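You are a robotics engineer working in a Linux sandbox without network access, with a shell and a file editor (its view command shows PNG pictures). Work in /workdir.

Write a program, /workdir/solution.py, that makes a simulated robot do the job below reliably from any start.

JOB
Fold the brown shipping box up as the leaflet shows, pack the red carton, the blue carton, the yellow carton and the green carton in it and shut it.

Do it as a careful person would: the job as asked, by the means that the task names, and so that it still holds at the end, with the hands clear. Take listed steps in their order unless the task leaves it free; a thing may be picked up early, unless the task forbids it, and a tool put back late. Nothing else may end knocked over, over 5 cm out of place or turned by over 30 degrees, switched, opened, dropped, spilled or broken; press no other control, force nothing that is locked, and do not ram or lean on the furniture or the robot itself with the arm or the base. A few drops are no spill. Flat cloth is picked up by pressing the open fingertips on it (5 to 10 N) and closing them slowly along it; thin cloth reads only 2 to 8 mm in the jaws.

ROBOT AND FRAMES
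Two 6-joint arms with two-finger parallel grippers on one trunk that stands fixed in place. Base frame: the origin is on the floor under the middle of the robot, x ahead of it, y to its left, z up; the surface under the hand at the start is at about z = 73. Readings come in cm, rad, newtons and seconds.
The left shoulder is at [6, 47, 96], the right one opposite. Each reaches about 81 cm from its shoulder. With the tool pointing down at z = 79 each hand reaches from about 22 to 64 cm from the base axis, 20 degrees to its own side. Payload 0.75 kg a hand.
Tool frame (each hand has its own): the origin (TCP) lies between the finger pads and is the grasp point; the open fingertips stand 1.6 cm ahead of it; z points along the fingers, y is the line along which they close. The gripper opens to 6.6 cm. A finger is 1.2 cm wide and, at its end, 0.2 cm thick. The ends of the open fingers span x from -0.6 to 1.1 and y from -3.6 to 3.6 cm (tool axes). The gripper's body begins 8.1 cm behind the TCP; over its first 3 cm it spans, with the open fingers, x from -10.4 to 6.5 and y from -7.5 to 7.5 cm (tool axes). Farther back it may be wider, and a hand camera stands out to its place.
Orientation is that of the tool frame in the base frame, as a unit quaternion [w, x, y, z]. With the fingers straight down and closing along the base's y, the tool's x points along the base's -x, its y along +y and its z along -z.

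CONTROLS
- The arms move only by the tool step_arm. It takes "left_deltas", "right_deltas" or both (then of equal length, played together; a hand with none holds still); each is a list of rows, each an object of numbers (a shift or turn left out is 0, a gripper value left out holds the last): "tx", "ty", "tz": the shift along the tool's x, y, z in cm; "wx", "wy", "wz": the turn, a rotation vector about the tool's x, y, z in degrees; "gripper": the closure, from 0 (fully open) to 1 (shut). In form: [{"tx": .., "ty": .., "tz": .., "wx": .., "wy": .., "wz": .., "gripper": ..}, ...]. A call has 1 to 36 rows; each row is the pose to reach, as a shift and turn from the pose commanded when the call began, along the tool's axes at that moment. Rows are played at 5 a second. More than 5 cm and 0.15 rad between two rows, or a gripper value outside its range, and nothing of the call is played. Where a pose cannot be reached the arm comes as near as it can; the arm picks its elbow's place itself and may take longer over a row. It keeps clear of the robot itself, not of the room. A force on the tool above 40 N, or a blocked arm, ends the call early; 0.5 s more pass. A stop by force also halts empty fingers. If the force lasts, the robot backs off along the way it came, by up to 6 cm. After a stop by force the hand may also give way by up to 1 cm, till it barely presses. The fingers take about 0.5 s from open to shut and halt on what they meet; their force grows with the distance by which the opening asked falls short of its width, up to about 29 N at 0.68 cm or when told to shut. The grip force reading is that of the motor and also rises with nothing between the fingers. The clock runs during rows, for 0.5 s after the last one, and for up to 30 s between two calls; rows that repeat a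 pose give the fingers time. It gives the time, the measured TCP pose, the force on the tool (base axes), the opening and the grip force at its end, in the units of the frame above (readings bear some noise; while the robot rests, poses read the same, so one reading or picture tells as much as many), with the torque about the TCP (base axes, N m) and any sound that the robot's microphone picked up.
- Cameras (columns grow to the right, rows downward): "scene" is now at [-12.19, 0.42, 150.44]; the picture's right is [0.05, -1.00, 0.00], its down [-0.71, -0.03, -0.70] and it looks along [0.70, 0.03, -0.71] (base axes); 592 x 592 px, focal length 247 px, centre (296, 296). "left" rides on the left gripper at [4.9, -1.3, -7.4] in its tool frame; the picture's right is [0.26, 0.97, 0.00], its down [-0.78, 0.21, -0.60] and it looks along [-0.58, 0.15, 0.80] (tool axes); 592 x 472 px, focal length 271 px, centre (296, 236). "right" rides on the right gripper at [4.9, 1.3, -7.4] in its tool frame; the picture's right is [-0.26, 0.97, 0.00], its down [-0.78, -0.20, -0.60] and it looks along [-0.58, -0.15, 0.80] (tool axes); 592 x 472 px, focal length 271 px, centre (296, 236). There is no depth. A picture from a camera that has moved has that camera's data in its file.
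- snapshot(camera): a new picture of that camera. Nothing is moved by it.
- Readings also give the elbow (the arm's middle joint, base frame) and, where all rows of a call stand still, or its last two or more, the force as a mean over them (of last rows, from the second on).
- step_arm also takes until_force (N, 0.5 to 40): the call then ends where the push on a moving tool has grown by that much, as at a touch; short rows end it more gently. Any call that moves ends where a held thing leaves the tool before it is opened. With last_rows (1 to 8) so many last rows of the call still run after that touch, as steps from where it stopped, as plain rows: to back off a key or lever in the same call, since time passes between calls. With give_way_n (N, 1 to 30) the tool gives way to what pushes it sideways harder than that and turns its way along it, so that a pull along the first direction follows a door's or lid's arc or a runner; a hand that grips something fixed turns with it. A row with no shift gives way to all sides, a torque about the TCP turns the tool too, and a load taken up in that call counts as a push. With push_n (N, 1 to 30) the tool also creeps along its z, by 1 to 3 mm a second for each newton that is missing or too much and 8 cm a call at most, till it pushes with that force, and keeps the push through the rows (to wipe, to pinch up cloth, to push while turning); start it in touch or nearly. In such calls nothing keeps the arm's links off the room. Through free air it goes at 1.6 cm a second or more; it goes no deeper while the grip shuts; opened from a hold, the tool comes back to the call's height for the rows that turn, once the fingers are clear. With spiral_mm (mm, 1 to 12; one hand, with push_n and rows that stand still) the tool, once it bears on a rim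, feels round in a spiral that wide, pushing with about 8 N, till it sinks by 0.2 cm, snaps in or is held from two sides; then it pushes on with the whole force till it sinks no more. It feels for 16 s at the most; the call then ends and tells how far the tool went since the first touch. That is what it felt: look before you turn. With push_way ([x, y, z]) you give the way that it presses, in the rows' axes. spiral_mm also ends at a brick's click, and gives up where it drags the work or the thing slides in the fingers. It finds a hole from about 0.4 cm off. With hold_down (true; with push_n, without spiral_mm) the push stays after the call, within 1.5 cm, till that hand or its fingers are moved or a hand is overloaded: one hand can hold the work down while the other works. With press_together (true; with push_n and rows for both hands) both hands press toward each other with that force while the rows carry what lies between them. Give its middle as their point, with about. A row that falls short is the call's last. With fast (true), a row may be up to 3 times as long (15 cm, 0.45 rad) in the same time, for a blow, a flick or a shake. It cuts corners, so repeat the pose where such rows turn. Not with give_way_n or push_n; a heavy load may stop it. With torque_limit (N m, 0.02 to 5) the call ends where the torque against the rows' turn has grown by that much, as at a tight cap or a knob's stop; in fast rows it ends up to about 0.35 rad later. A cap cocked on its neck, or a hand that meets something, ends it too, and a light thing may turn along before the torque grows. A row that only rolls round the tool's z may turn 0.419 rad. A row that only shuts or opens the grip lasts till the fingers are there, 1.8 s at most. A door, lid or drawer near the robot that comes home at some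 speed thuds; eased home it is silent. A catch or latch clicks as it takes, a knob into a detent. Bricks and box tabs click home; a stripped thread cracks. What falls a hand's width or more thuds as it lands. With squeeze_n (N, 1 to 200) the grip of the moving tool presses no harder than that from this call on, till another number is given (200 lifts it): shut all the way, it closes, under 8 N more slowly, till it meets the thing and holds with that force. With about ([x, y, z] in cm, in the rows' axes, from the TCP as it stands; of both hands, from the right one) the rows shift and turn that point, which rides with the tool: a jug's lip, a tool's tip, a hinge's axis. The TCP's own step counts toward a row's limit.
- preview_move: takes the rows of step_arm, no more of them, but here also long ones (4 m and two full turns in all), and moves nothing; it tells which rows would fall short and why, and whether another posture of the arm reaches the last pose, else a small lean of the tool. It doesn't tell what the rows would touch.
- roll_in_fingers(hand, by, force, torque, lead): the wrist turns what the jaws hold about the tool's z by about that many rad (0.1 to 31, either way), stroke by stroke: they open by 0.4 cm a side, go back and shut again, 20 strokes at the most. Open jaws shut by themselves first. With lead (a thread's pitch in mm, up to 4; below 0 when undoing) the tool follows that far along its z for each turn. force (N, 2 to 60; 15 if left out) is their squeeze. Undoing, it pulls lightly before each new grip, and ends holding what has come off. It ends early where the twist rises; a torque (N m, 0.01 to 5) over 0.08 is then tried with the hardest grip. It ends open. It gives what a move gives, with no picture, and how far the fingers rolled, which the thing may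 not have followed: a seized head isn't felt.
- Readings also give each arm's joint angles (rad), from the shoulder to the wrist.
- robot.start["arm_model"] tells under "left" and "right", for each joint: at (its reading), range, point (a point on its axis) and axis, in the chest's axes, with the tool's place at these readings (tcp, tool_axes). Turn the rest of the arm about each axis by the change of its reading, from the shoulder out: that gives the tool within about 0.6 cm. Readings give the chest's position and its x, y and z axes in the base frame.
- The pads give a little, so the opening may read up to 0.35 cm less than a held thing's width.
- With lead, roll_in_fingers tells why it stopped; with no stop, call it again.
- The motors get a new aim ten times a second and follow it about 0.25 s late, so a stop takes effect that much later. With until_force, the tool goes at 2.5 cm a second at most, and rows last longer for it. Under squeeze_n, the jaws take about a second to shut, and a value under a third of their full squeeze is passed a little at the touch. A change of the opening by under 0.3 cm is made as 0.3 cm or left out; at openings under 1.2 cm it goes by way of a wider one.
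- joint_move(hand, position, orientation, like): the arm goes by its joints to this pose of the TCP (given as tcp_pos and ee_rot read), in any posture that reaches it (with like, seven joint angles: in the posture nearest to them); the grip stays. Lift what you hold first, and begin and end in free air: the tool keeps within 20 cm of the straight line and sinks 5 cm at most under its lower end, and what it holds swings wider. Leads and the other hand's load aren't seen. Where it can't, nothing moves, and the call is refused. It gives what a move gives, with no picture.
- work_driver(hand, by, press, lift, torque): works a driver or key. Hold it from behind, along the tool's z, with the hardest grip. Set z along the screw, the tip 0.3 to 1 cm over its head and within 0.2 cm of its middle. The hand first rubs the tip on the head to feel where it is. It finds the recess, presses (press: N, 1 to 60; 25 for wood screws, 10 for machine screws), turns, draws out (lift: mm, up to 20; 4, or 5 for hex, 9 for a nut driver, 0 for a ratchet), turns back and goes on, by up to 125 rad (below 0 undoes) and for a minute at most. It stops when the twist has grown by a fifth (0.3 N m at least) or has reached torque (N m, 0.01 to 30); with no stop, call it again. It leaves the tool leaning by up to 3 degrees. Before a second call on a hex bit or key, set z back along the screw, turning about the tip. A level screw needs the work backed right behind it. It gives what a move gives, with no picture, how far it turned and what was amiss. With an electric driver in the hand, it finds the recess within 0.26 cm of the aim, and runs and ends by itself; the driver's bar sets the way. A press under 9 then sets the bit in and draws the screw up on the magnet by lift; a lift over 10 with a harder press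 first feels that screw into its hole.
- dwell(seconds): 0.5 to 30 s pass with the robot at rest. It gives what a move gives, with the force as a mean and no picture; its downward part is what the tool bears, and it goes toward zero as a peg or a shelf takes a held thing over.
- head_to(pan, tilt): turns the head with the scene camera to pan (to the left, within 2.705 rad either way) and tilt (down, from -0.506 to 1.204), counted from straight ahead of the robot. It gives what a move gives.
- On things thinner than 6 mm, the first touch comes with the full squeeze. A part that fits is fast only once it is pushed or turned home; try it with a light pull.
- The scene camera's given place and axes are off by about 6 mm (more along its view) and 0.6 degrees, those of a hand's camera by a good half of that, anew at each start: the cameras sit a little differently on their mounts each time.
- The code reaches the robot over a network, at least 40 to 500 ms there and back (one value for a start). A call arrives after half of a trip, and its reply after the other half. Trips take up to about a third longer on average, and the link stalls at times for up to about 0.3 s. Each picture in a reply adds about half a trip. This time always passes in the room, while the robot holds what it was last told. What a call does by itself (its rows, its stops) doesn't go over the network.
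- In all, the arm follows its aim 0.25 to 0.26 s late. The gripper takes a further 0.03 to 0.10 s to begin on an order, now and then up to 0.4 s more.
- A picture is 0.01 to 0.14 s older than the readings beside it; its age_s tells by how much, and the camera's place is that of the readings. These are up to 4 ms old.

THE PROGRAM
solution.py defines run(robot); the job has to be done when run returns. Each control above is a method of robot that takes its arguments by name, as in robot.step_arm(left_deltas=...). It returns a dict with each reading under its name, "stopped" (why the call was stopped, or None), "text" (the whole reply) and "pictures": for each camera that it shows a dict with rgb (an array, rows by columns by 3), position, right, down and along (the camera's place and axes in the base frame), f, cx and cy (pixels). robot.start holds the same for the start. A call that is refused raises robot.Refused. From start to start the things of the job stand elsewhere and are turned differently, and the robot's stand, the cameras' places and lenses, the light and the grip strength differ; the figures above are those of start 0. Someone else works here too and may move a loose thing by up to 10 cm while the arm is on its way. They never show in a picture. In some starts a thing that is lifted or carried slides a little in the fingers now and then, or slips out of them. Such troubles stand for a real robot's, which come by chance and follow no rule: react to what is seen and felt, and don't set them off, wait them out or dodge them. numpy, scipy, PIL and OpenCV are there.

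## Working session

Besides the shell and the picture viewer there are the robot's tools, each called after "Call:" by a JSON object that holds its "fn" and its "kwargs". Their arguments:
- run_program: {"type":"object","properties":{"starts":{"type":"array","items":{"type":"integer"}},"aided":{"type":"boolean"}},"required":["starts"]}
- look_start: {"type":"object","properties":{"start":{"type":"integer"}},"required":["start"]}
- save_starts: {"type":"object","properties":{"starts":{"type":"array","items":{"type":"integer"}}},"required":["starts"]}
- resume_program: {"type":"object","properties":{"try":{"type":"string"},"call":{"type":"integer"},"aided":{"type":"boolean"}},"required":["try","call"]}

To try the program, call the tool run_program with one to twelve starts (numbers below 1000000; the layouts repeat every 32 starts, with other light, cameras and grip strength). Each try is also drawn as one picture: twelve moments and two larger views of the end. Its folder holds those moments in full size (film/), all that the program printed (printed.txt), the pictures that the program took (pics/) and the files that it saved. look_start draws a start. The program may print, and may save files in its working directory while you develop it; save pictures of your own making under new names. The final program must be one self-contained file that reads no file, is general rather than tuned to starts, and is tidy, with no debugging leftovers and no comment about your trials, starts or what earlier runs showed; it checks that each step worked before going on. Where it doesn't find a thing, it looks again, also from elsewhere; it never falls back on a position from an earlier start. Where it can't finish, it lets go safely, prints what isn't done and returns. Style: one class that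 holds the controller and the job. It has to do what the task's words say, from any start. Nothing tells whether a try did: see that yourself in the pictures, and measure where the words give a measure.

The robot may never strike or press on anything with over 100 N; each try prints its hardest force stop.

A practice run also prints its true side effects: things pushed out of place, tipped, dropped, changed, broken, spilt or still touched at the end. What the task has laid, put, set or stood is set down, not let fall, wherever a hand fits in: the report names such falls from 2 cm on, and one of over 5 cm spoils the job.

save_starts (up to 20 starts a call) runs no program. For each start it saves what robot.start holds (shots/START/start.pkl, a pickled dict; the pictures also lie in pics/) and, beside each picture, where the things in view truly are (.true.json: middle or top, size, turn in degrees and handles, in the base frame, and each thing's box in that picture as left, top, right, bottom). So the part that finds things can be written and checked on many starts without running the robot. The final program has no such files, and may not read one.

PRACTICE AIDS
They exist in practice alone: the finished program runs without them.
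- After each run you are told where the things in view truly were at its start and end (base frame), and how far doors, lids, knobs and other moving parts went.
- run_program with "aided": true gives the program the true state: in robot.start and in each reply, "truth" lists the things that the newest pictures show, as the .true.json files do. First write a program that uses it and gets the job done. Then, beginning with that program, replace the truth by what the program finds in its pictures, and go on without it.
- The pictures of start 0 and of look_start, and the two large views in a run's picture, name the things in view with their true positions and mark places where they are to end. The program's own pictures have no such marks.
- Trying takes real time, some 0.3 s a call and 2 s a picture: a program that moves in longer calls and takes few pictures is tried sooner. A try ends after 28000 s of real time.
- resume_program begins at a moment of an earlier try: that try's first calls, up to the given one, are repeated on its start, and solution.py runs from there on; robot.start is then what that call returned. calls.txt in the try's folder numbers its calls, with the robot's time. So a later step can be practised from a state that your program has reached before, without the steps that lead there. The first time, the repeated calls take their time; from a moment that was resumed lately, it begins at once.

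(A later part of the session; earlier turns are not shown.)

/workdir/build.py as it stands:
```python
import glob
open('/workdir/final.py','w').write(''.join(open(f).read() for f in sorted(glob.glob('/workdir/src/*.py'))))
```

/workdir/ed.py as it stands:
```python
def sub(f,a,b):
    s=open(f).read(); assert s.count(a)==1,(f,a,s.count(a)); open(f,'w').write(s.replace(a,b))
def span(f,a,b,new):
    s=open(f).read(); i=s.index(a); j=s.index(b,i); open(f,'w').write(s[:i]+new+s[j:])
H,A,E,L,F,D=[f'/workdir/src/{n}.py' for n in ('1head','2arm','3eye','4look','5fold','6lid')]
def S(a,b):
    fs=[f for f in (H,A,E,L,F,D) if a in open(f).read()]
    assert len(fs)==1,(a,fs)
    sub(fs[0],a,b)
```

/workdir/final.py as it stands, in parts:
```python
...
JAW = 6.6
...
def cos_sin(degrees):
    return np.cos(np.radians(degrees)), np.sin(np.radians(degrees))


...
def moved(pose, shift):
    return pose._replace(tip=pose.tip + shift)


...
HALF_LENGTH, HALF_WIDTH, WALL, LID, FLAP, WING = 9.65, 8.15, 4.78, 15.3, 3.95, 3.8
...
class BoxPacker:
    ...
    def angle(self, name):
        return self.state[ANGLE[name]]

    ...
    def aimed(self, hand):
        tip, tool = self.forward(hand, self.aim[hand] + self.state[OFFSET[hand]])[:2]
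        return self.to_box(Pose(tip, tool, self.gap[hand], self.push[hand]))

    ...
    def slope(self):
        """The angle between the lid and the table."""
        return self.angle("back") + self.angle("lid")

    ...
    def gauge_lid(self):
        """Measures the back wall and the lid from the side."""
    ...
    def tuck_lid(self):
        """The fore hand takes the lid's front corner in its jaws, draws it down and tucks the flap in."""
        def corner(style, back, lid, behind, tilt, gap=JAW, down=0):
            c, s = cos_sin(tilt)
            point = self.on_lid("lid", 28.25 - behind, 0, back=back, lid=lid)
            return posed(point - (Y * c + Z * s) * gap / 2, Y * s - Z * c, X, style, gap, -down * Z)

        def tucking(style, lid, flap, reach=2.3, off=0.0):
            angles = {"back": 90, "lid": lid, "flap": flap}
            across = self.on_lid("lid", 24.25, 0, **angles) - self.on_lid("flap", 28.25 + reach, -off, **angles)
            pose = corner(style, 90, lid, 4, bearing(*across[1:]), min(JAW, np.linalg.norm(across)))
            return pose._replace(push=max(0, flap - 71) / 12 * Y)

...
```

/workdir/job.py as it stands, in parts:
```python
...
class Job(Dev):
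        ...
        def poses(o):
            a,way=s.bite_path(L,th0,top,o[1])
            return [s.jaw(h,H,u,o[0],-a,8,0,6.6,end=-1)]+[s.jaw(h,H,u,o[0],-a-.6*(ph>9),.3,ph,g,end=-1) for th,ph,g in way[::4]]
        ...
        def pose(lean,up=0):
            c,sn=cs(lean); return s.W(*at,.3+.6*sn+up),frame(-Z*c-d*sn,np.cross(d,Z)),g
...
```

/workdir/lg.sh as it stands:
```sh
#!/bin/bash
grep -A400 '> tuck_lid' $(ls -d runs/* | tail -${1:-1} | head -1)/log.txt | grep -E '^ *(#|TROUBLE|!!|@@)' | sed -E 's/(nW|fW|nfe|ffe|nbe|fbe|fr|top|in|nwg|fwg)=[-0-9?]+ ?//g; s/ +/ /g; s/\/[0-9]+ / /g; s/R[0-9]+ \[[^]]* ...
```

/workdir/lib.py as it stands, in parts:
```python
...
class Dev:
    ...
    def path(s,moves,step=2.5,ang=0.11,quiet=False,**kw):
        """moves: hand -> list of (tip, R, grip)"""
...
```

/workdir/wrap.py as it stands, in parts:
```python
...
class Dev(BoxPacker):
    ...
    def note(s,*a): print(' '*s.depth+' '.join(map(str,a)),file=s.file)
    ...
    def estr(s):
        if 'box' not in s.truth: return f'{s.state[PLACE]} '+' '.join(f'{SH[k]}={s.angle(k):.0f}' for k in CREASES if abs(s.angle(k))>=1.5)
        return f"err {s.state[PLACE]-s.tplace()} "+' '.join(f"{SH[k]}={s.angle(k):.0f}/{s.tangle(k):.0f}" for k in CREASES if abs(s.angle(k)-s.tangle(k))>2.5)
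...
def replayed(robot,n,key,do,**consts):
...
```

View /workdir/v.png

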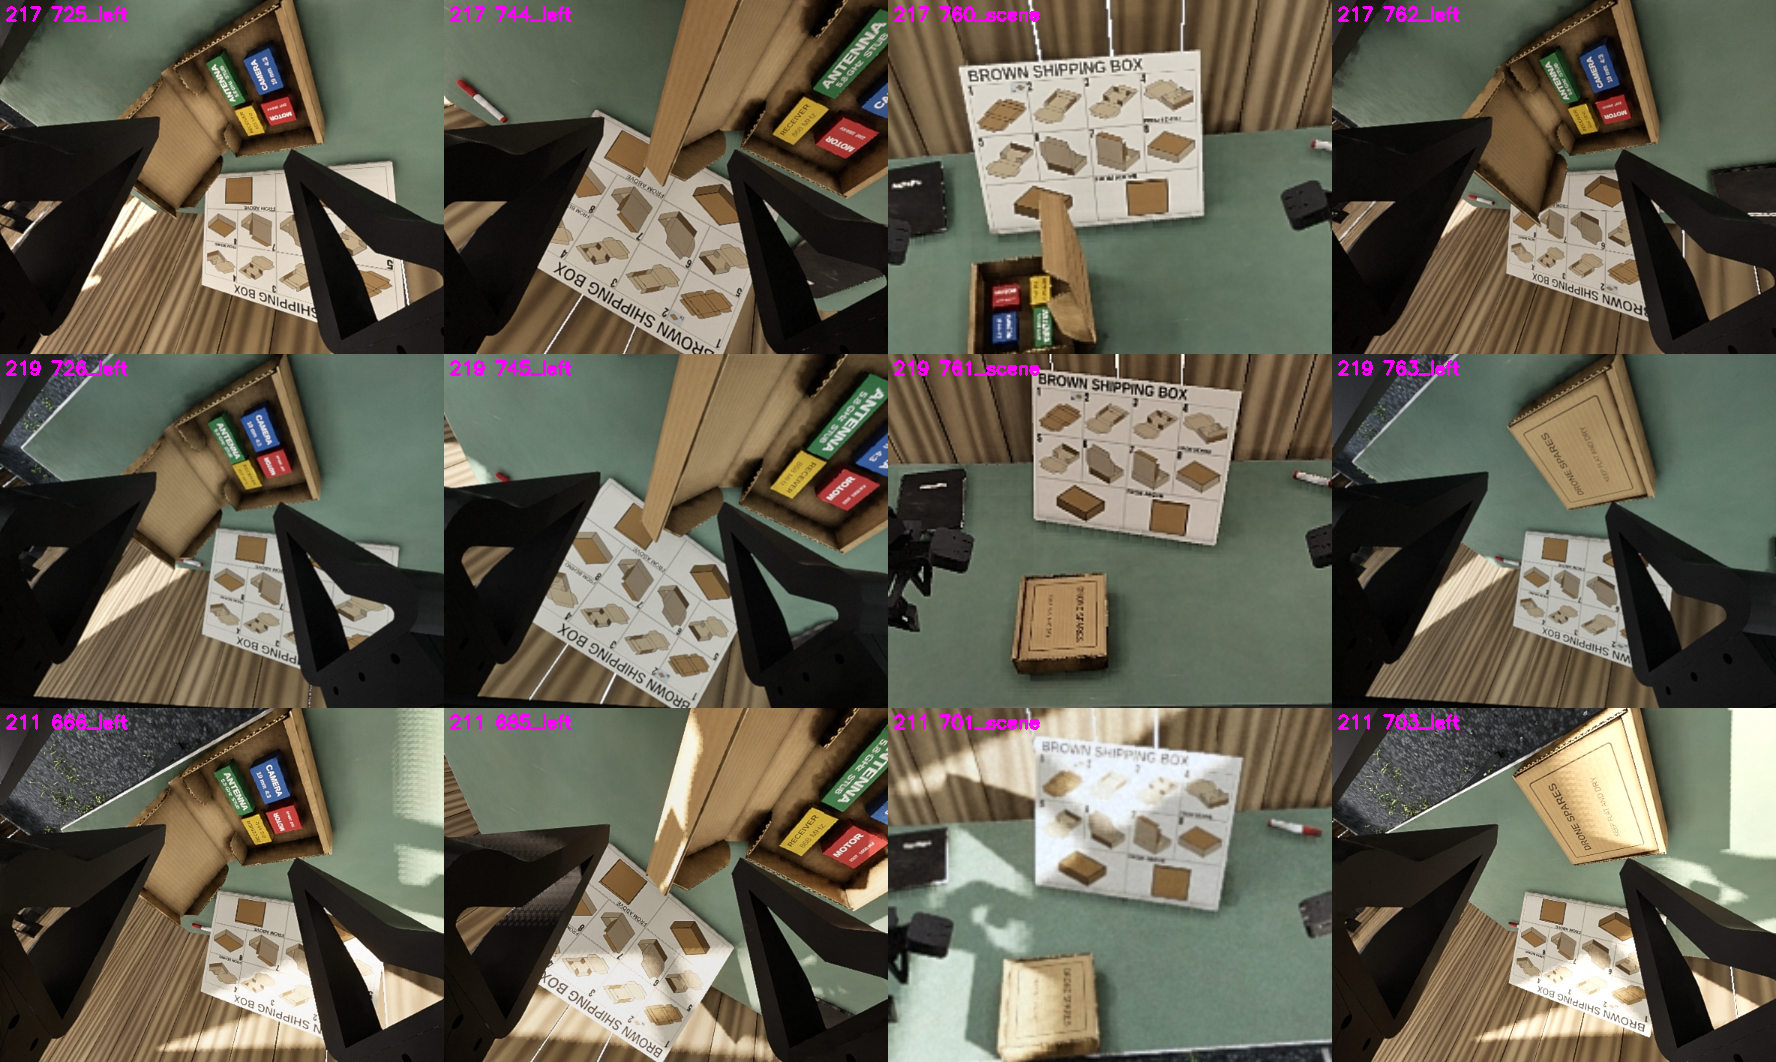

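```bash
cd /workdir && for d in runs/103_start185 runs/105_start185 runs/106_start185 runs/107_start185 runs/083_start38 runs/083_start41 runs/083_start42 runs/083_start62; do echo $d; grep -h -i -E 'TUCKS|tuck' $d/solution.py | head -3 | cut -c1-160; grep -A400 '> tuck_lid' $d/log.txt | grep -E '^ *(#|TROUBLE)' | sed -E 's/(nW|fW|nfe|ffe|nbe|fbe|fr|top|in|nwg|fwg)=[-0-9?]+ ?//g; s/ +/ /g; s/\/[0-9]+ / /g' | grep -E 'w(3\.[0-9]|4\.[0-8]) ' | grep -E 'bk=[89][0-9]' | head -4 | cut -c1-190; done; sed -n '/def tuck_lid/,/# The job/p' final_098.py | tail -32; grep -n -A40 'def play' final.py | head -90
```

```text
runs/103_start185
 #29 L6 [-0.07 -4.33 8.84] e[-0.07 0.06 0.31] F[-4. 0. -0.] w4.0 R6 [-0.1 9.02 3.49] e[-0.1 -0.08 -0.09] F[1. 4. 1.] w4.9 | [ 40.3 14.7 182. ] t0 bk=88 lid=71 flap=101 
 #30 L6 [-0.07 -4.73 6.44] e[-0.07 0.09 0.14] F[-1. -2. 2.] w4.0 | [ 40.3 14.7 182. ] t0 bk=88 lid=81 flap=104 
runs/105_start185
def run(robot): wrap.replayed(robot,185,'671_scene',lambda d:(d.gauge_lid(),d.tuck_lid(),d.wait(30)),TUCKS=((92,0),(122,.3),(124,.6)))
 #29 L5 [ 0.03 -4.7 8.74] e[0.03 0.07 0.12] F[ 2. -4. 2.] w4.6 R5 [0.18 9.05 3.47] e[ 0.17 -0.05 -0.11] F[4. 4. 2.] w4.9 | [ 40.2 14.7 182. ] t0 bk=87 lid=72 flap=83 
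 #30 L6 [-0.14 -4.98 7. ] e[-0.14 0.23 0.69] F[ 4. -3. 14.] w4.8 | [ 40.3 14.6 182. ] t0 bk=86 lid=79 flap=85 
 #32 L6 [-0.18 -4.21 8.82] e[-0.18 -0.02 0.28] F[-4. -0. -0.] w3.7 R6 [0.05 8.88 3.33] e[ 0.05 0.08 -0.26] F[4. 8. 2.] w4.9 | [ 40.3 14.8 182. ] t0 bk=87 lid=72 flap=113 
 #33 L6 [-0.18 -4.66 6.4 ] e[-0.18 -0.03 0.06] F[-1. -1. 1.] w3.7 | [ 40.4 14.9 183. ] t0 bk=89 lid=79 flap=118 
runs/106_start185
def run(robot): wrap.replayed(robot,185,'707_scene',lambda d:(d.gauge_lid(),d.note(d.estr()),d.tuck_lid(),d.wait(30)))
runs/107_start185
 #16 L6 [-0.27 -4.45 8.66] e[-0.27 -0.22 0.24] F[-3. -4. 2.] w3.7 R6 [0.07 9.18 3.38] e[ 0.06 0.08 -0.21] F[ 5. 11. 1.] w4.9 | [ 40.4 15.5 181. ] t0 bk=86 lid=80 flap=89 
 #17 L6 [-0.15 -4.76 6.26] e[-0.15 -0.11 0.04] F[-2. -3. 3.] w3.6 | [ 40.1 15.5 181. ] t0 bk=87 lid=84 flap=103 
runs/083_start38
 #641 L6 [-0.01 -4.3 8.58] e[-0.01 0.09 0.05] F[-3. 1. -1.] w4.0 R6 [0.14 9.05 3.4 ] e[ 0.14 -0.05 -0.19] F[2. 5. 2.] w4.9 | [ 39.7 14. 182. ] t0 bk=86 lid=74 flap=98 
 #642 L6 [-0.04 -4.66 6.48] e[-0.04 0.15 0.18] F[-1. -1. 3.] w4.0 | [ 39.7 14. 182. ] t0 bk=86 lid=83 flap=102 
runs/083_start41
 #662 L6 [ 0.02 -4.24 8.78] e[0.02 0.15 0.26] F[-3. 1. -1.] w4.1 R6 [0.21 9.02 3.5 ] e[ 0.21 -0.09 -0.09] F[4. 6. 2.] w4.9 | [ 40.1 14.5 183. ] t0 bk=87 lid=73 flap=101 
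 #663 L6 [-0.06 -4.7 6.52] e[-0.06 0.12 0.22] F[-0. -0. 2.] w4.0 | [ 40.1 14.5 183. ] t0 bk=87 lid=82 flap=104 
runs/083_start42
 #662 L6 [-0.05 -4.27 8.67] e[-0.05 0.12 0.14] F[-4. 1. -0.] w4.0 R6 [0.11 8.98 3.55] e[ 0.1 -0.12 -0.04] F[3. 6. 2.] w5.0 | [ 39.7 14.9 183. ] t0 bk=86 lid=74 flap=98 
 #663 L6 [-0.03 -4.65 6.52] e[-0.03 0.16 0.22] F[-0. -1. 2.] w4.0 | [ 39.6 14.9 183. ] t0 bk=87 lid=83 flap=101 
runs/083_start62
 #674 L6 [-0.2 -4.23 8.66] e[-0.2 0.16 0.14] F[-3. 1. -0.] w4.0 R6 [0.04 8.99 3.41] e[ 0.04 -0.11 -0.18] F[6. 8. 3.] w4.9 | [ 39.7 14.4 182. ] t0 bk=88 lid=71 flap=100 
 #675 L6 [-0.18 -4.66 6.56] e[-0.18 0.16 0.26] F[-2. -1. 3.] w4.0 | [ 39.7 14.4 182. ] t0 bk=89 lid=80 flap=102 
                    tucking(style, 70, 112), tucking(style, 80, 112)]

        def backstop(style, off=0, up=0, force=0):
            return posed(np.array([0, 8.3 + 0.8 + off, 3.2 + up]), -Z, Y, style, 5, -force * Y)

        self.bring(SHUT_SPOT, 1.5)
        self.let_go(*HANDS)
        self.press_front()
        style = self.approach(self.fore, way, styles(0, 12))
        self.go(self.fore, *way(style)[:-2], step=1.2)
        self.expect("back", 86)
        self.expect("lid", 68)
        behind = partial(backstop, self.choose(self.rear, lambda style: [backstop(style, 3, 4), backstop(style)],
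                                               styles(45, 55, 25), 0.15))
        self.travel(self.rear, behind(3, 4))
        self.go(self.rear, behind(1), behind(), step=0.8)
        self.go(self.fore, tucking(style, 69, 71, 2.8, 0.3), step=0.6)
        flaps = 85, 100, 112
        self.move({self.fore: [tucking(style, 70, flap) for flap in flaps],
                   self.rear: [behind(force=(flap - 71) / 12) for flap in flaps]}, step=0.3, swing=0.04)
        self.go(self.fore, tucking(style, 75, 112), tucking(style, 80, 112), step=0.4)
        self.move({self.fore: [corner(style, 90, 80, 4, 12, JAW, 3)], self.rear: [behind()]}, step=0.5)
        self.go(self.fore, corner(style, 90, 85, 4, 6, JAW, 5), *[corner(style, 90, 90, 4, 3, JAW, 12)] * 4, step=0.5)
        self.move({self.fore: [corner(style, 90, 90, 4, 3), moved(corner(style, 90, 90, 4, 3), 6 * Z)],
                   self.rear: [behind(3, 4)]}, step=0.8)
        for name in ("back", "lid", "flap"):
            self.expect(name, 89, 3)
        self.let_go(*HANDS)
        self.wait(3)
        self.gauge_lid()

    # The job
449:    def play(self, rows, **options):
450-        """Sends rows of (joint angles, gap, push). Card that slips out of the jaws is no reason to stop."""
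451-        queue, last = {hand: [] for hand in rows}, {hand: Pose(*self.sent[hand]) for hand in rows}
452-        for step in zip(*rows.values()):
453-            goal = {hand: self.command(hand, *row) for hand, row in zip(rows, step)}
454-            limits = (14, 0.42) if "fast" in options else (4.8, 0.14)
455-            for share in shares([(last[hand], goal[hand]) for hand in rows], *limits):
456-                for hand in rows:
457-                    queue[hand].append(between(last[hand], goal[hand], share)._replace(gap=goal[hand].gap))
458-            last = goal
459-        while any(queue.values()):
460-            deltas = {hand + "_deltas": [self.delta(hand, pose) for pose in way[:36]] for hand, way in queue.items()}
461-            try:
462-                self.reading = self.ask("step_arm", **deltas, **options)
463-            except self.robot.Refused as refusal:
464-                self.halt(f"a move was refused: {refusal}")
465-            stop = self.reading["stopped"] or ""
466-            shortfalls = re.findall(r"short by ([\d.]+) cm and ([\d.]+) rad", self.reading["text"])
467-            if stop or shortfalls:
468-                self.adrift = set(HANDS)
469-            if "left the tool" in stop:
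470-                done, count = int(re.search(r"row (\d+)", stop).group(1)) - 1, max(map(len, queue.values()))
471-                for hand in HANDS:
472-                    rest = queue.get(hand, [Pose(*self.sent[hand], self.gap[hand])] * count)[done:]
473-                    self.sent[hand] = self.read_pose(hand)
474-                    queue[hand] = [between(Pose(*self.sent[hand], rest[0].gap), rest[0], 0.5)] + rest
475-            elif stop:
476-                self.sent = {hand: self.read_pose(hand) for hand in HANDS}
477-                self.halt(stop)
478-            else:
479-                self.sent.update({hand: way[:36][-1][:2] for hand, way in queue.items()})
480-                queue = {hand: way[36:] for hand, way in queue.items()}
481-                if any(float(shift) > 1.2 or float(angle) > 0.15 for shift, angle in shortfalls):
482-                    self.halt("a pose was out of reach")
483-
484-    def halt(self, reason):
485-        for hand in HANDS:
486-            self.aim[hand], self.push[hand], self.heading[hand] = self.joints(hand), np.zeros(3), np.zeros(6)
487-        raise RuntimeError(reason)
488-
489-    def anchor(self, hand):
```

```bash
cd /workdir && cat > e1.py <<'E'
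from ed import *
S('''            return pose._replace(push=max(0, flap - 71) / 12 * Y)

''','''            return pose._replace(push=max(0, flap - 71) / 12 * Y)

        def by_edge(style, flap, off):
            """The front pad at the flap's edge, which folds even a flap that has been bent nearly straight."""
            c, s = cos_sin(flap)
            ahead, under = FLAP * c + 0.91 * off - 0.3, FLAP * s + 0.41 * off + 0.65
            return corner(style, 90, 66, np.sqrt(JAW ** 2 - under ** 2) - ahead, np.degrees(np.arcsin(under / JAW)) - 24)

''')
S('''            above = [moved(drawn[-1], 7 * Z)] if low else [moved(high, 9 * Z), moved(start, 4.5 * Z), start, *drawn]
            return [*above, drawn[-1], tucking(style, 70, 112), tucking(style, 80, 112)]
''','''            hold = by_edge(style, refold[0], 1.2) if held else drawn[-1]
            above = [moved(hold, 7 * Z)] if low else [moved(high, 9 * Z), moved(start, 4.5 * Z), start, *drawn]
            return [*above, hold, tucking(style, 70, 112), tucking(style, 80, 112)]
''')
S('''        low, held = self.slope() > 145, self.aimed(self.rear).gap < 1
''','''        low, held = self.slope() > 145, self.aimed(self.rear).gap < 1
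        refold = np.linspace(np.clip(self.angle("flap"), 5, 38) + 4, 112, 7)
''')
S('''        self.go(self.rear, behind(1), behind(), step=0.8)
        for most''','''        self.go(self.rear, behind(1), behind(), step=0.8)
        if held:
            self.go(self.fore, *(by_edge(style, flap, -0.65) for flap in refold), step=0.4, swing=0.04)
        for most''')
E
python3 e1.py && sed -i 's/            return corner(style, 90, 66, np.sqrt(JAW \*\* 2 - under \*\* 2) - ahead, np.degrees(np.arcsin(under \/ JAW)) - 24)/            tilt = np.degrees(np.arcsin(under \/ JAW)) - 24\n            return corner(style, 90, 66, np.sqrt(JAW ** 2 - under ** 2) - ahead, tilt)/' src/6lid.py && python3 build.py && awk 'length>120' final.py; cat dry4.py; time python3 dry4.py 2>&1 | tail -30
cat > stub1.py <<'E'
import sys; sys.path.insert(0,'/workdir')
import wrap, final
def do(d):
    d.press_front=lambda: None
    good=final.TUCKS; d.gauge_lid(); final.TUCKS=((92,0),); d.tuck_lid(); final.TUCKS=good
    d.budget=800; d.troubles=3; d.note('MARK',d.estr())
    go=d.go
    def slow(hand,*poses,**k):
        if k.get('step')==0.4 and k.get('swing')==0.04:
            for part in (poses[:1],poses[1:3],poses[3:5],poses[5:]): go(hand,*part,**k)
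        else: go(hand,*poses,**k)
    d.go=slow
    d.tuck_lid()
def run(robot): wrap.replayed(robot,185,'671_scene',do)
E
grep -n -A22 'def press_front' final.py
```

```text
import pickle,sys
sys.argv=['x','0.03']
exec(open('dry2.py').read().split("if __name__")[0].split("\nfor ")[0])
for n in (3,12):
    d=Dry(n,n); d.calibrate(); d.state[PLACE]=SHUT_SPOT
    for k in (*SIDE_WALLS,*EARS,'front','top','inner','near wing','far wing'): d.state[ANGLE[k]]=90
    for k,a in (('back',45),('lid',50),('flap',40)): d.state[ANGLE[k]]=a
    d.locked=(*SIDE_WALLS,*EARS,'front','top','inner'); d.tucked=True; d.log=[]; d.tuck_lid(); print(n,d.slope(),d.log)
3 180.0 [('hold_front>grip_wall', np.float64(0.43937363777926886)), ('survey>take_view', np.float64(0.29913519041237213)), ('tuck_lid>push_lid_over>press_front', np.float64(0.49623966716355983)), ('tuck_lid>push_lid_over>pin_front', np.float64(0.5875611774059765)), ('<module>>tuck_lid>push_lid_over', np.float64(0.4272201543577123)), ('<module>>tuck_lid', np.float64(0.5295259265926768)), ('<module>>tuck_lid', np.float64(0.4628482304132202)), ('<module>>tuck_lid>gauge_lid>take_view', np.float64(0.7468916901999588))]
12 180.0 [('hold_front>grip_wall', np.float64(0.43947514638495744)), ('survey>take_view', np.float64(0.293038626646727)), ('tuck_lid>push_lid_over>press_front', np.float64(0.4966647472907363)), ('tuck_lid>push_lid_over>pin_front', np.float64(0.5875422359085922)), ('<module>>tuck_lid>push_lid_over', np.float64(0.4273902237377484)), ('<module>>tuck_lid', np.float64(0.5295255078661415)), ('<module>>tuck_lid', np.float64(0.4632278844904325)), ('<module>>tuck_lid>gauge_lid>take_view', np.float64(0.7502705173326106))]
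1439:    def press_front(self):
1440-        """Pushes the inner wall's tabs home."""
1441-        def way(style):
1442-            pose = posed(np.array([0, -7.7, 5.15]), -Z, -Y, style, 5)
1443-            return [moved(pose, 5 * Z), moved(pose, 0.5 * Z), *[pressed(pose, 27)] * 3, pose, moved(pose, 4 * Z)]
1444-
1445-        self.go(self.fore, *way(self.approach(self.fore, way, styles(0, 15))), step=0.8)
1446-
1447-    def close_front(self):
1448-        def step():
1449-            if self.angle("front") < 30:
1450-                return self.crease_front()
1451-            if self.angle("front") > 80:
1452-                self.hold_front(self.state[PLACE].copy())
1453-            else:
1454-                if self.angle("top") > 60:
1455-                    self.expect_front(self.angle("front"), 51, 63)
1456-                self.roll_front()
1457-            self.seat_tabs()
1458-            self.press_front()
1459-            self.expect_front(90, 88, 92)
1460-            self.survey(self.fore, "front")
1461-
real	0m15.235s
user	0m13.611s
sys	0m0.197s
```

```bash
cd /workdir && cp stub1.py solution.py
```

```text
(no output)
```

Call:
{"fn": "resume_program", "kwargs": {"try": "098_start185", "call": 616, "aided": true}}

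```text
start 185: the program ran to its end; ended at 1775 s after 89 calls; force stops 0; side effects: none; picture: runs/112_start185/film.png
truly, at the start (base frame, cm): brown shipping box middle [33.3, -10.3, 73.1], turned -167.0 degrees; red carton middle [27.6, 36.7, 74.2], turned 128.0 degrees; brown shipping box inside top [33.4, -10.4, 73.3], turned -167.0 degrees; blue carton middle [40.2, 16.7, 74.2], turned 78.0 degrees; yellow carton middle [27.1, -48.2, 73.9], turned 104.0 degrees; green carton middle [52.6, -44.4, 74.1], turned 17.0 degrees; brown shipping box wall top middle [30.3, 2.7, 73.1], turned to -0.0 degrees (shut 90.0, open 0.0); brown shipping box front wall middle [30.9, 0.0, 73.1], turned to -0.0 degrees (shut 90.0, open 0.0); brown shipping box inner wall middle [29.6, 5.3, 73.1], turned to 0.0 degrees (shut 90.0, open 0.0); brown shipping box left front ear middle [42.6, 3.0, 73.1], turned to -0.0 degrees (shut 90.0, open 0.0); brown shipping box left side middle [45.1, -7.5, 73.1], turned to 0.0 degrees (shut 90.0, open 0.0); brown shipping box lid middle [38.1, -30.3, 73.1], turned to 0.0 degrees (shut 90.0, open 0.0); brown shipping box right lid wing middle [27.4, -33.2, 73.1], turned to 0.0 degrees (shut 90.0, open 0.0); brown shipping box right side middle [21.6, -13.1, 73.1], turned to 0.0 degrees (shut 90.0, open 0.0); brown shipping box back wall middle [35.8, -20.6, 73.1], turned to -0.0 degrees (shut 90.0, open 0.0); brown shipping box lid flap middle [40.3, -39.7, 73.1], turned to 0.0 degrees (shut 90.0, open 0.0)
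truly, at the end (base frame, cm): brown shipping box middle [40.7, 4.5, 73.1], turned -178.0 degrees; brown shipping box inside top [40.7, 4.4, 73.3], turned -178.0 degrees; brown shipping box wall top middle [40.4, 12.4, 78.0], turned to 86.0 degrees (shut 90.0, open 0.0); brown shipping box front wall middle [40.3, 12.7, 75.6], turned to 89.4 degrees (shut 90.0, open 0.0); brown shipping box inner wall middle [40.4, 12.0, 75.6], turned to 93.2 degrees (shut 90.0, open 0.0); brown shipping box lid flap middle [40.4, 11.6, 75.3], turned to 84.7 degrees (shut 90.0, open 0.0); brown shipping box right side middle [31.0, 4.2, 75.6], turned to 89.7 degrees (shut 90.0, open 0.0); brown shipping box right lid wing middle [31.6, 3.7, 75.8], turned to 94.4 degrees (shut 90.0, open 0.0); brown shipping box lid middle [40.7, 3.8, 77.6], turned to 94.9 degrees (shut 90.0, open 0.0); brown shipping box back wall middle [41.0, -3.7, 75.6], turned to 87.5 degrees (shut 90.0, open 0.0); brown shipping box left side middle [50.3, 4.9, 75.6], turned to 89.7 degrees (shut 90.0, open 0.0)
truly, parts that move: brown shipping box wall top turns from 90 (shut) to 0 (open) degrees: -0 at the start, -0 to 87.4 on the way, 86 at the end; brown shipping box front wall turns from 90 (shut) to 0 (open) degrees: -0 at the start, -0 to 90.5 on the way, 89.4 at the end; brown shipping box inner wall turns from 90 (shut) to 0 (open) degrees: 0 at the start, 0 to 93.9 on the way, 93.2 at the end; brown shipping box left front ear turns from 90 (shut) to 0 (open) degrees: -0 at the start, -0 to -0 on the way, -0 at the end; brown shipping box left side turns from 90 (shut) to 0 (open) degrees: 0 at the start, 0 to 89.7 on the way, 89.7 at the end; brown shipping box lid turns from 90 (shut) to 0 (open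) degrees: 0 at the start, 0 to 94.9 on the way, 94.9 at the end; brown shipping box right lid wing turns from 90 (shut) to 0 (open) degrees: 0 at the start, 0 to 95.3 on the way, 94.4 at the end; brown shipping box right side turns from 90 (shut) to 0 (open) degrees: 0 at the start, 0 to 89.7 on the way, 89.7 at the end
end 89 real 482 | [ 40.7   4.5 182. ] t0 fr=89 top=86 in=93 bk=88 lid=95 flap=85 nW=90 nbe=90? nwg=94 fW=90 fbe=90? fwg=95? | err [-0.36 -0.05  0.74] top=89/86 in=90/93 flap=89/85
```

```bash
cd /workdir && cp final_098.py solution.py; ./lg.sh | tail -n 42
```

```text
 #48 L3 [ 0.11 -7.75 1.79] e[ 0.11 0.05 -0.21] F[-2. 2. 15.] w0.8 | [ 40.4 14.6 183. ] t0 bk=50 lid=51 flap=38 
 #49 L17 [0.41 2.62 1.83] e[ 0.12 -0.14 -0.17] F[ 4. -6. 13.] w0.8 | [ 40.5 4.3 182. ] t0 bk=50 lid=51 flap=38 
 #50 L5 [ 0.04 -7.85 1.87] e[ 0.04 -0.05 -0.13] F[ 3. -4. 1.] w4.0 | [ 40.5 4.2 182. ] t0 bk=50 lid=51 flap=38 
 #51 L3 [ 0.08 -7.78 7.9 ] e[ 0.08 0.02 -0.1 ] F[ 0. -1. -2.] w4.0 | [ 40.5 4.2 182. ] t0 bk=50 lid=51 flap=38 
 #52 L13 [ 8.97 -29.44 19.12] e[-0.01 -0.11 0.12] F[-4. 3. -1.] w6.6 | [ 40.5 4.2 182. ] t0 bk=50 lid=51 flap=38 
 #53 L12 [ 1.11 4.26 23.83] e[ 0.13 -0.13 -0.08] F[ 5. -10. -4.] w6.6 | [ 40.5 4.2 182. ] t0 bk=50 lid=51 flap=38 
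 #54 snap left | [ 40.5 4.2 182. ] t0 bk=50 lid=51 flap=38 
 #55 L12 [ 8.92 -29.09 18.9 ] e[ 0.19 0.1 -0.09] F[-4. 3. 1.] w6.6 | [ 40.5 4.2 182. ] t0 bk=50 lid=51 flap=38 
 #56 L9 [-0. -9.28 9.47] e[-0. -0.03 -0.02] F[ 4. -2. 3.] w4.9 | [ 40.5 4.2 182. ] t0 bk=50 lid=51 flap=38 
 #57 snap left | [ 40.5 4.2 182. ] t0 bk=50? lid=51 flap=38 
 #58 L11 [ 0.07 -7.38 5.2 ] e[ 0.07 -0.12 -0.29] F[ 3. -1. 20.] w4.9 | [ 40.6 4.2 182. ] t0 bk=50 lid=51 flap=38? 
 #59 R F[ 5. -1. 2.] w0.0 | [ 40.6 4.2 182. ] t0 bk=50 lid=51 flap=38? 
 #60 R F[2. 1. 2.] w0.0 | [ 40.6 4.2 182. ] t0 bk=50 lid=51 flap=38? 
 #61 R F[4. 5. 2.] w0.0 | [ 40.6 4.2 182. ] t0 bk=79 lid=50 flap=38 
 #62 R F[4. 5. 2.] w0.0 | [ 40.6 4.2 182. ] t0 bk=86 lid=60 flap=38 
 #63 L8 [ 0. -13.31 8.31] e[-0. -0.05 -0.18] F[-4. 2. -3.] w4.9 | [ 40.6 4.5 182. ] t0 bk=83 lid=63 flap=38 
 #64 L8 [ 8.77 -29.19 19.08] e[ 0.08 -0. 0.08] F[-4. 2. -0.] w6.6 | [ 40.6 4.5 182. ] t0 bk=83 lid=63 flap=38 
 #65 L13 [-0.12 -7.49 17.03] e[-0.12 -0.02 0.03] F[ 5. -5. -1.] w6.6 | [ 40.6 4.6 182. ] t0 bk=83 lid=64 flap=38 
 #66 L7 [ 0.14 -7.52 10.03] e[ 0.14 -0.04 0.03] F[-1. 0. 3.] w6.6 | [ 40.6 3.3 183. ] t0 bk=85 lid=73 flap=38 
 #67 R F[-5. -3. -2.] w0.0 | [ 40.6 3.3 183. ] t0 bk=85 lid=73 flap=38 
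 #68 R F[-1. -1. 2.] w4.9 | [ 40.6 3.3 183. ] t0 bk=85 lid=73 flap=38 
 #69 R F[-1. -0. 1.] w4.9 | [ 40.6 3.3 183. ] t0 bk=85 lid=73 flap=38 
 #70 R F[4. 4. 2.] w4.9 | [ 40.5 4.1 182. ] t0 bk=85 lid=72 flap=38 
 #71 L5 [-0.06 -5.78 9.66] e[-0.06 -0.21 0.1 ] F[ 5. -8. 2.] w6.6 | [ 40.6 4.2 182. ] t0 bk=85 lid=72 flap=38 
 #72 L5 [-0.23 -5.16 9.01] e[-0.23 -0.3 0.27] F[-3. 1. 1.] w6.6 | [ 40.7 4.1 182. ] t0 bk=85 lid=71 flap=58 
 #73 L4 [-0.51 -3.85 8.67] e[-0.51 -0.2 0.67] F[ 4. -10. 8.] w6.6 | [ 40.9 4.1 182. ] t0 bk=84 lid=70 flap=78 
 #74 L6 [-0.33 -2.54 7.53] e[-0.32 -0.5 0.1 ] F[ 3. -8. 2.] w6.6 | [ 40.9 3.9 182. ] t0 bk=85 lid=73 flap=106 
 #75 L6 [ 0.03 -5.35 8.97] e[ 0.04 -0.04 0.11] F[ 1. -1. -3.] w6.0 | [ 40.7 4.2 182. ] t0 bk=85 lid=74 flap=54 
 #76 L6 [-0.19 -4.27 8.58] e[-0.19 -0.03 0.16] F[-4. 1. -1.] w3.8 R F[1. 6. 2.] w4.9 | [ 40.7 4.2 182. ] t0 bk=85 lid=75 flap=103 
 #77 L6 [-0.1 -4.69 6.29] e[-0.1 -0.03 0.07] F[-2. -3. 3.] w3.8 | [ 40.7 4.1 182. ] t0 bk=86 lid=84 flap=104 
 #78 L4 [ 0.24 -6.24 6.04] e[ 0.24 -0.06 -0.33] F[ 4. -3. 2.] w6.6 R F[3. 3. 1.] w4.9 | [ 40.7 4.5 182. ] t0 bk=87 lid=84 flap=92 
 #79 L2 [ 0.18 -6.58 5.34] e[ 0.18 -0.2 -0.4 ] F[ 4. -3. 2.] w6.6 | [ 40.7 4.6 182. ] t0 bk=87 lid=89 flap=90 
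 #80 L5 [ 0.31 -6.82 4.28] e[ 0.32 -0.37 -0.65] F[ 3. -5. 8.] w6.6 | [ 40.7 4.6 182. ] t0 bk=88 lid=95 flap=85 
 #81 L15 [ 0.12 -6.43 10.9 ] e[ 0.12 0.02 -0.02] F[-0. -1. -3.] w6.6 R F[-4. -4. -3.] w4.9 | [ 40.7 4.5 182. ] t0 bk=88 lid=95 flap=85 
 #82 L6 [-0.08 -9.45 21.91] e[-0.09 0. -0.02] F[ 1. -0. -2.] w6.6 | [ 40.7 4.5 182. ] t0 bk=88 lid=95 flap=85? 
 #83 L13 [ 8.62 -29.31 19.05] e[-0.06 -0.12 0.05] F[-4. 3. 1.] w6.6 | [ 40.7 4.5 182. ] t0 bk=88 lid=95 flap=85 
 #84 R F[-4. -2. 0.] w6.6 | [ 40.7 4.5 182. ] t0 bk=88 lid=95 flap=85 
 #85 | [ 40.7 4.5 182. ] t0 bk=88 lid=95 flap=85 
 #86 snap scene | [ 40.7 4.5 182. ] t0 bk=88 lid=95 flap=85 
 #87 L8 [ 8.94 -8.25 23.43] e[-0.02 -0.1 0.01] F[ 3. -4. -1.] w6.6 | [ 40.7 4.5 182. ] t0 bk=88 lid=95 flap=85 
 #88 snap left | [ 40.7 4.5 182. ] t0 bk=88 lid=95 flap=85 
 #89 L8 [ 8.79 -29.15 18.94] e[-0.17 -0.13 -0.06] F[-4. 3. -1.] w6.6 | [ 40.7 4.5 182. ] t0 bk=88 lid=95 flap=85 
```

```bash
cd /workdir && awk 'length>120' final.py; python3 -m pyflakes final.py 2>&1 | head; grep -n 'tucked\|^import\|^from\|open(\|truth\|pickle' final.py; tail -12 dry2.py; time timeout 100 python3 dry2.py 0.03 3 2>&1 | tail -5 | cut -c1-300
```

```text
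python3.13: No module named pyflakes
12:import re
13:from collections import namedtuple
14:from contextlib import suppress
15:from functools import partial
16:from itertools import cycle
17:from types import SimpleNamespace
19:import cv2
20:import numpy as np
21:from scipy.optimize import minimize
22:from scipy.spatial import cKDTree
23:from scipy.spatial.transform import Rotation
268:        self.tucked = False
1780:        elif self.tucked or self.angle("lid") > 40:
1796:        self.tucked = True
if __name__=='__main__':
    for n in map(int,sys.argv[2:]):
        d=Dry(n,n); d.thresh=float(sys.argv[1]); t=time.time()
        if d.thresh<0:
            d.cartonly=True; d.find_blank(None); d.let_go(*HANDS)
            try:
                d.make_room(); d.state[PLACE]=PACK_SPOT
                for k in CREASES: d.expect(k,0 if k in('back','lid') else 88)
                d.pack()
            except RuntimeError as e: print('FAIL',e)
        else: d.work()
        pass; print(n,'calls',d.robot.n,'rows',d.robot.rows,f'{time.time()-t:.0f}s',d.state[:12]*57.3)
The box is folded, packed and shut.
3 calls 572 rows 4353 32s [0. 0. 0. 0. 0. 0. 0. 0. 0. 0. 0. 0.]
real	0m33.625s
user	0m33.250s
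sys	0m0.172s
```

```bash
cd /workdir && cp final.py final_113.py && cp final.py solution.py
```

```text
(no output)
```

Call:
{"fn": "run_program", "kwargs": {"starts": [220,221,222,223,224,225,226,227,228,249], "aided": false}}

```text
start 220: the program ran to its end; ended at 1489 s after 669 calls; force stops 0; side effects: none; picture: runs/113_start220/film.png
truly, at the start (base frame, cm): brown shipping box middle [34.1, 13.1, 73.1], turned 173.0 degrees; red carton middle [58.8, 28.0, 74.2], turned -98.0 degrees; brown shipping box inside top [34.1, 12.9, 73.3], turned 173.0 degrees; blue carton middle [39.1, 38.1, 74.2], turned 64.0 degrees; yellow carton middle [24.3, -29.4, 73.9], turned -106.0 degrees; green carton middle [53.9, -21.9, 74.1], turned -16.0 degrees; brown shipping box inner wall middle [36.0, 29.0, 73.1], turned to -0.0 degrees (shut 90.0, open 0.0); brown shipping box wall top middle [35.7, 26.3, 73.1], turned to -0.0 degrees (shut 90.0, open 0.0); brown shipping box front wall middle [35.4, 23.6, 73.1], turned to -0.0 degrees (shut 90.0, open 0.0); brown shipping box left front ear middle [47.4, 22.3, 73.1], turned to -0.0 degrees (shut 90.0, open 0.0); brown shipping box lid middle [31.6, -7.4, 73.1], turned to 0.0 degrees (shut 90.0, open 0.0); brown shipping box right front ear middle [23.4, 25.2, 73.1], turned to -0.0 degrees (shut 90.0, open 0.0); brown shipping box right lid wing middle [20.6, -6.3, 73.1], turned to 0.0 degrees (shut 90.0, open 0.0); brown shipping box left side middle [46.1, 11.6, 73.1], turned to 0.0 degrees (shut 90.0, open 0.0); brown shipping box back wall middle [32.8, 2.6, 73.1], turned to -0.0 degrees (shut 90.0, open 0.0); brown shipping box lid flap middle [30.5, -16.9, 73.1], turned to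 0.0 degrees (shut 90.0, open 0.0)
truly, at the end (base frame, cm): brown shipping box middle [39.6, 15.0, 73.1], turned -178.0 degrees; brown shipping box inside top [39.6, 14.8, 73.3], turned -178.0 degrees; brown shipping box wall top middle [39.3, 22.9, 78.0], turned to 89.1 degrees (shut 90.0, open 0.0); brown shipping box front wall middle [39.3, 23.2, 75.6], turned to 89.4 degrees (shut 90.0, open 0.0); brown shipping box inner wall middle [39.3, 22.5, 75.6], turned to 90.1 degrees (shut 90.0, open 0.0); brown shipping box lid flap middle [39.3, 22.0, 75.4], turned to 85.4 degrees (shut 90.0, open 0.0); brown shipping box right side middle [30.0, 14.6, 75.6], turned to 89.6 degrees (shut 90.0, open 0.0); brown shipping box right lid wing middle [30.6, 14.2, 75.8], turned to 93.5 degrees (shut 90.0, open 0.0); brown shipping box lid middle [39.7, 14.3, 77.6], turned to 94.3 degrees (shut 90.0, open 0.0); brown shipping box left side middle [49.3, 15.4, 75.6], turned to 89.6 degrees (shut 90.0, open 0.0); brown shipping box back wall middle [40.0, 6.8, 75.6], turned to 88.0 degrees (shut 90.0, open 0.0)
truly, parts that move: brown shipping box inner wall turns from 90 (shut) to 0 (open) degrees: -0 at the start, -0 to 110.1 on the way, 90.1 at the end; brown shipping box wall top turns from 90 (shut) to 0 (open) degrees: -0 at the start, -0 to 97.1 on the way, 89.1 at the end; brown shipping box front wall turns from 90 (shut) to 0 (open) degrees: -0 at the start, -0.1 to 90.5 on the way, 89.4 at the end; brown shipping box left front ear turns from 90 (shut) to 0 (open) degrees: -0 at the start, -29.8 to 153.5 on the way, 89.6 at the end; brown shipping box lid turns from 90 (shut) to 0 (open) degrees: 0 at the start, -1.7 to 94.3 on the way, 94.3 at the end;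 brown shipping box right front ear turns from 90 (shut) to 0 (open) degrees: -0 at the start, -25.2 to 153.7 on the way, 89.6 at the end; brown shipping box right lid wing turns from 90 (shut) to 0 (open) degrees: 0 at the start, 0 to 167.9 on the way, 93.5 at the end; brown shipping box left side turns from 90 (shut) to 0 (open) degrees: 0 at the start, 0 to 148.6 on the way, 89.6 at the end
The box is folded, packed and shut.

start 221: the program ran to its end; ended at 1460 s after 658 calls; force stops 0; side effects: none; picture: runs/113_start221/film.png
truly, at the start (base frame, cm): brown shipping box middle [38.5, 22.3, 73.1], turned -154.0 degrees; red carton middle [54.5, 52.8, 74.2], turned 162.0 degrees; brown shipping box inside top [38.6, 22.2, 73.3], turned -154.0 degrees; blue carton middle [35.9, 47.1, 74.2], turned -25.0 degrees; yellow carton middle [32.1, -14.8, 73.9], turned -41.0 degrees; green carton middle [30.7, -32.3, 74.1], turned 112.0 degrees; brown shipping box right back ear middle [32.3, 7.6, 73.1], turned to 0.0 degrees (shut 90.0, open 0.0); brown shipping box right lid wing middle [37.8, -1.3, 73.1], turned to 0.0 degrees (shut 90.0, open 0.0); brown shipping box right side middle [27.7, 17.0, 73.1], turned to 0.0 degrees (shut 90.0, open 0.0); brown shipping box left front ear middle [44.6, 37.3, 73.1], turned to -0.0 degrees (shut 90.0, open 0.0); brown shipping box wall top middle [32.7, 34.3, 73.1], turned to -0.0 degrees (shut 90.0, open 0.0); brown shipping box inner wall middle [31.5, 36.7, 73.1], turned to 0.0 degrees (shut 90.0, open 0.0); brown shipping box back wall middle [43.2, 12.8, 73.1], turned to -0.0 degrees (shut 90.0, open 0.0); brown shipping box lid middle [47.6, 3.8, 73.1], turned to 0.0 degrees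 (shut 90.0, open 0.0); brown shipping box front wall middle [33.9, 31.8, 73.1], turned to -0.0 degrees (shut 90.0, open 0.0); brown shipping box left side middle [49.4, 27.6, 73.1], turned to 0.0 degrees (shut 90.0, open 0.0)
truly, at the end (base frame, cm): brown shipping box inside top [39.9, 15.2, 73.3], turned -177.0 degrees; brown shipping box wall top middle [39.5, 23.2, 78.0], turned to 90.3 degrees (shut 90.0, open 0.0); brown shipping box front wall middle [39.5, 23.5, 75.6], turned to 89.4 degrees (shut 90.0, open 0.0); brown shipping box inner wall middle [39.5, 22.8, 75.6], turned to 88.8 degrees (shut 90.0, open 0.0); brown shipping box lid flap middle [39.6, 22.4, 75.3], turned to 87.9 degrees (shut 90.0, open 0.0); brown shipping box right side middle [30.2, 14.9, 75.6], turned to 89.4 degrees (shut 90.0, open 0.0); brown shipping box right lid wing middle [30.9, 14.6, 75.8], turned to 94.8 degrees (shut 90.0, open 0.0); brown shipping box lid middle [39.9, 14.8, 77.6], turned to 92.3 degrees (shut 90.0, open 0.0); brown shipping box left side middle [49.6, 15.8, 75.6], turned to 89.4 degrees (shut 90.0, open 0.0); brown shipping box back wall middle [40.3, 7.2, 75.6], turned to 90.2 degrees (shut 90.0, open 0.0)
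truly, parts that move: brown shipping box right back ear turns from 90 (shut) to 0 (open) degrees: 0 at the start, -33.4 to 154.2 on the way, 89.7 at the end; brown shipping box right lid wing turns from 90 (shut) to 0 (open) degrees: 0 at the start, 0 to 172 on the way, 94.8 at the end; brown shipping box right side turns from 90 (shut) to 0 (open) degrees: 0 at the start, 0 to 149.4 on the way, 89.4 at the end; brown shipping box left front ear turns from 90 (shut) to 0 (open) degrees: -0 at the start, -28.2 to 153.6 on the way, 89.6 at the end; brown shipping box wall top turns from 90 (shut) to 0 (open) degrees: -0 at the start, -0 to 97.6 on the way, 90.3 at the end; brown shipping box inner wall turns from 90 (shut) to 0 (open) degrees: 0 at the start, 0 to 102.2 on the way, 88.8 at the end; brown shipping box back wall turns from 90 (shut) to 0 (open) degrees: -0 at the start, -0.7 to 90.5 on the way, 90.2 at the end; brown shipping box lid turns from 90 (shut) to 0 (open) degrees: 0 at the start, -0.4 to 92.3 on the way, 92.3 at the end
The box is folded, packed and shut.

start 222: the program ran to its end; ended at 1626 s after 692 calls; force stops 0; side effects: none; picture: runs/113_start222/film.png
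truly, at the start (base frame, cm): brown shipping box middle [39.4, 4.6, 73.1], turned -165.0 degrees; red carton middle [71.9, 24.1, 74.2], turned 126.0 degrees; brown shipping box inside top [39.4, 4.4, 73.3], turned -165.0 degrees; blue carton middle [51.6, 38.0, 74.2], turned -44.0 degrees; yellow carton middle [36.8, -33.4, 73.9], turned -125.0 degrees; green carton middle [47.6, -47.6, 74.1], turned -50.0 degrees; brown shipping box wall top middle [35.9, 17.4, 73.1], turned to -0.0 degrees (shut 90.0, open 0.0); brown shipping box front wall middle [36.6, 14.8, 73.1], turned to -0.0 degrees (shut 90.0, open 0.0); brown shipping box inner wall middle [35.1, 20.0, 73.1], turned to 0.0 degrees (shut 90.0, open 0.0); brown shipping box left front ear middle [48.2, 18.1, 73.1], turned to -0.0 degrees (shut 90.0, open 0.0); brown shipping box right front ear middle [24.9, 11.7, 73.1], turned to -0.0 degrees (shut 90.0, open 0.0); brown shipping box left side middle [51.0, 7.8, 73.1], turned to 0.0 degrees (shut 90.0, open 0.0); brown shipping box right lid wing middle [34.3, -18.5, 73.1], turned to 0.0 degrees (shut 90.0, open 0.0); brown shipping box right side middle [27.7, 1.4, 73.1], turned to 0.0 degrees (shut 90.0, open 0.0); brown shipping box lid middle [44.8, -15.3, 73.1], turned to 0.0 degrees (shut 90.0, open 0.0); brown shipping box lid flap middle [47.4, -24.6, 73.1], turned to 0.0 degrees (shut 90.0, open 0.0)
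truly, at the end (base frame, cm): brown shipping box middle [40.0, 15.2, 73.1], turned -178.0 degrees; brown shipping box inside top [40.0, 15.0, 73.3], turned -178.0 degrees; brown shipping box wall top middle [39.6, 23.0, 78.0], turned to 89.6 degrees (shut 90.0, open 0.0); brown shipping box front wall middle [39.6, 23.4, 75.6], turned to 89.4 degrees (shut 90.0, open 0.0); brown shipping box inner wall middle [39.7, 22.7, 75.6], turned to 89.5 degrees (shut 90.0, open 0.0); brown shipping box lid flap middle [39.7, 22.2, 75.3], turned to 85.4 degrees (shut 90.0, open 0.0); brown shipping box right side middle [30.3, 14.8, 75.6], turned to 89.6 degrees (shut 90.0, open 0.0); brown shipping box right lid wing middle [30.9, 14.4, 75.8], turned to 93.1 degrees (shut 90.0, open 0.0); brown shipping box lid middle [40.0, 14.5, 77.6], turned to 94.4 degrees (shut 90.0, open 0.0); brown shipping box left side middle [49.6, 15.6, 75.6], turned to 89.6 degrees (shut 90.0, open 0.0); brown shipping box back wall middle [40.3, 7.0, 75.6], turned to 88.0 degrees (shut 90.0, open 0.0)
truly, parts that move: brown shipping box wall top turns from 90 (shut) to 0 (open) degrees: -0 at the start, -0 to 97.2 on the way, 89.6 at the end; brown shipping box front wall turns from 90 (shut) to 0 (open) degrees: -0 at the start, -0.1 to 90.6 on the way, 89.4 at the end; brown shipping box inner wall turns from 90 (shut) to 0 (open) degrees: 0 at the start, 0 to 113 on the way, 89.5 at the end; brown shipping box left front ear turns from 90 (shut) to 0 (open) degrees: -0 at the start, -25 to 153.3 on the way, 89.6 at the end; brown shipping box right front ear turns from 90 (shut) to 0 (open) degrees: -0 at the start, -36.3 to 154.1 on the way, 89.6 at the end; brown shipping box left side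 turns from 90 (shut) to 0 (open) degrees: 0 at the start, 0 to 146.8 on the way, 89.6 at the end; brown shipping box right lid wing turns from 90 (shut) to 0 (open) degrees: 0 at the start, 0 to 169.2 on the way, 93.1 at the end; brown shipping box right side turns from 90 (shut) to 0 (open) degrees: 0 at the start, 0 to 149.7 on the way, 89.6 at the end
rolling the front wall: the box is not where it was
The box is folded, packed and shut.

start 223: the program ran to its end; ended at 1550 s after 656 calls; force stops 1, the hardest at 40 N; side effects: none; picture: runs/113_start223/film.png
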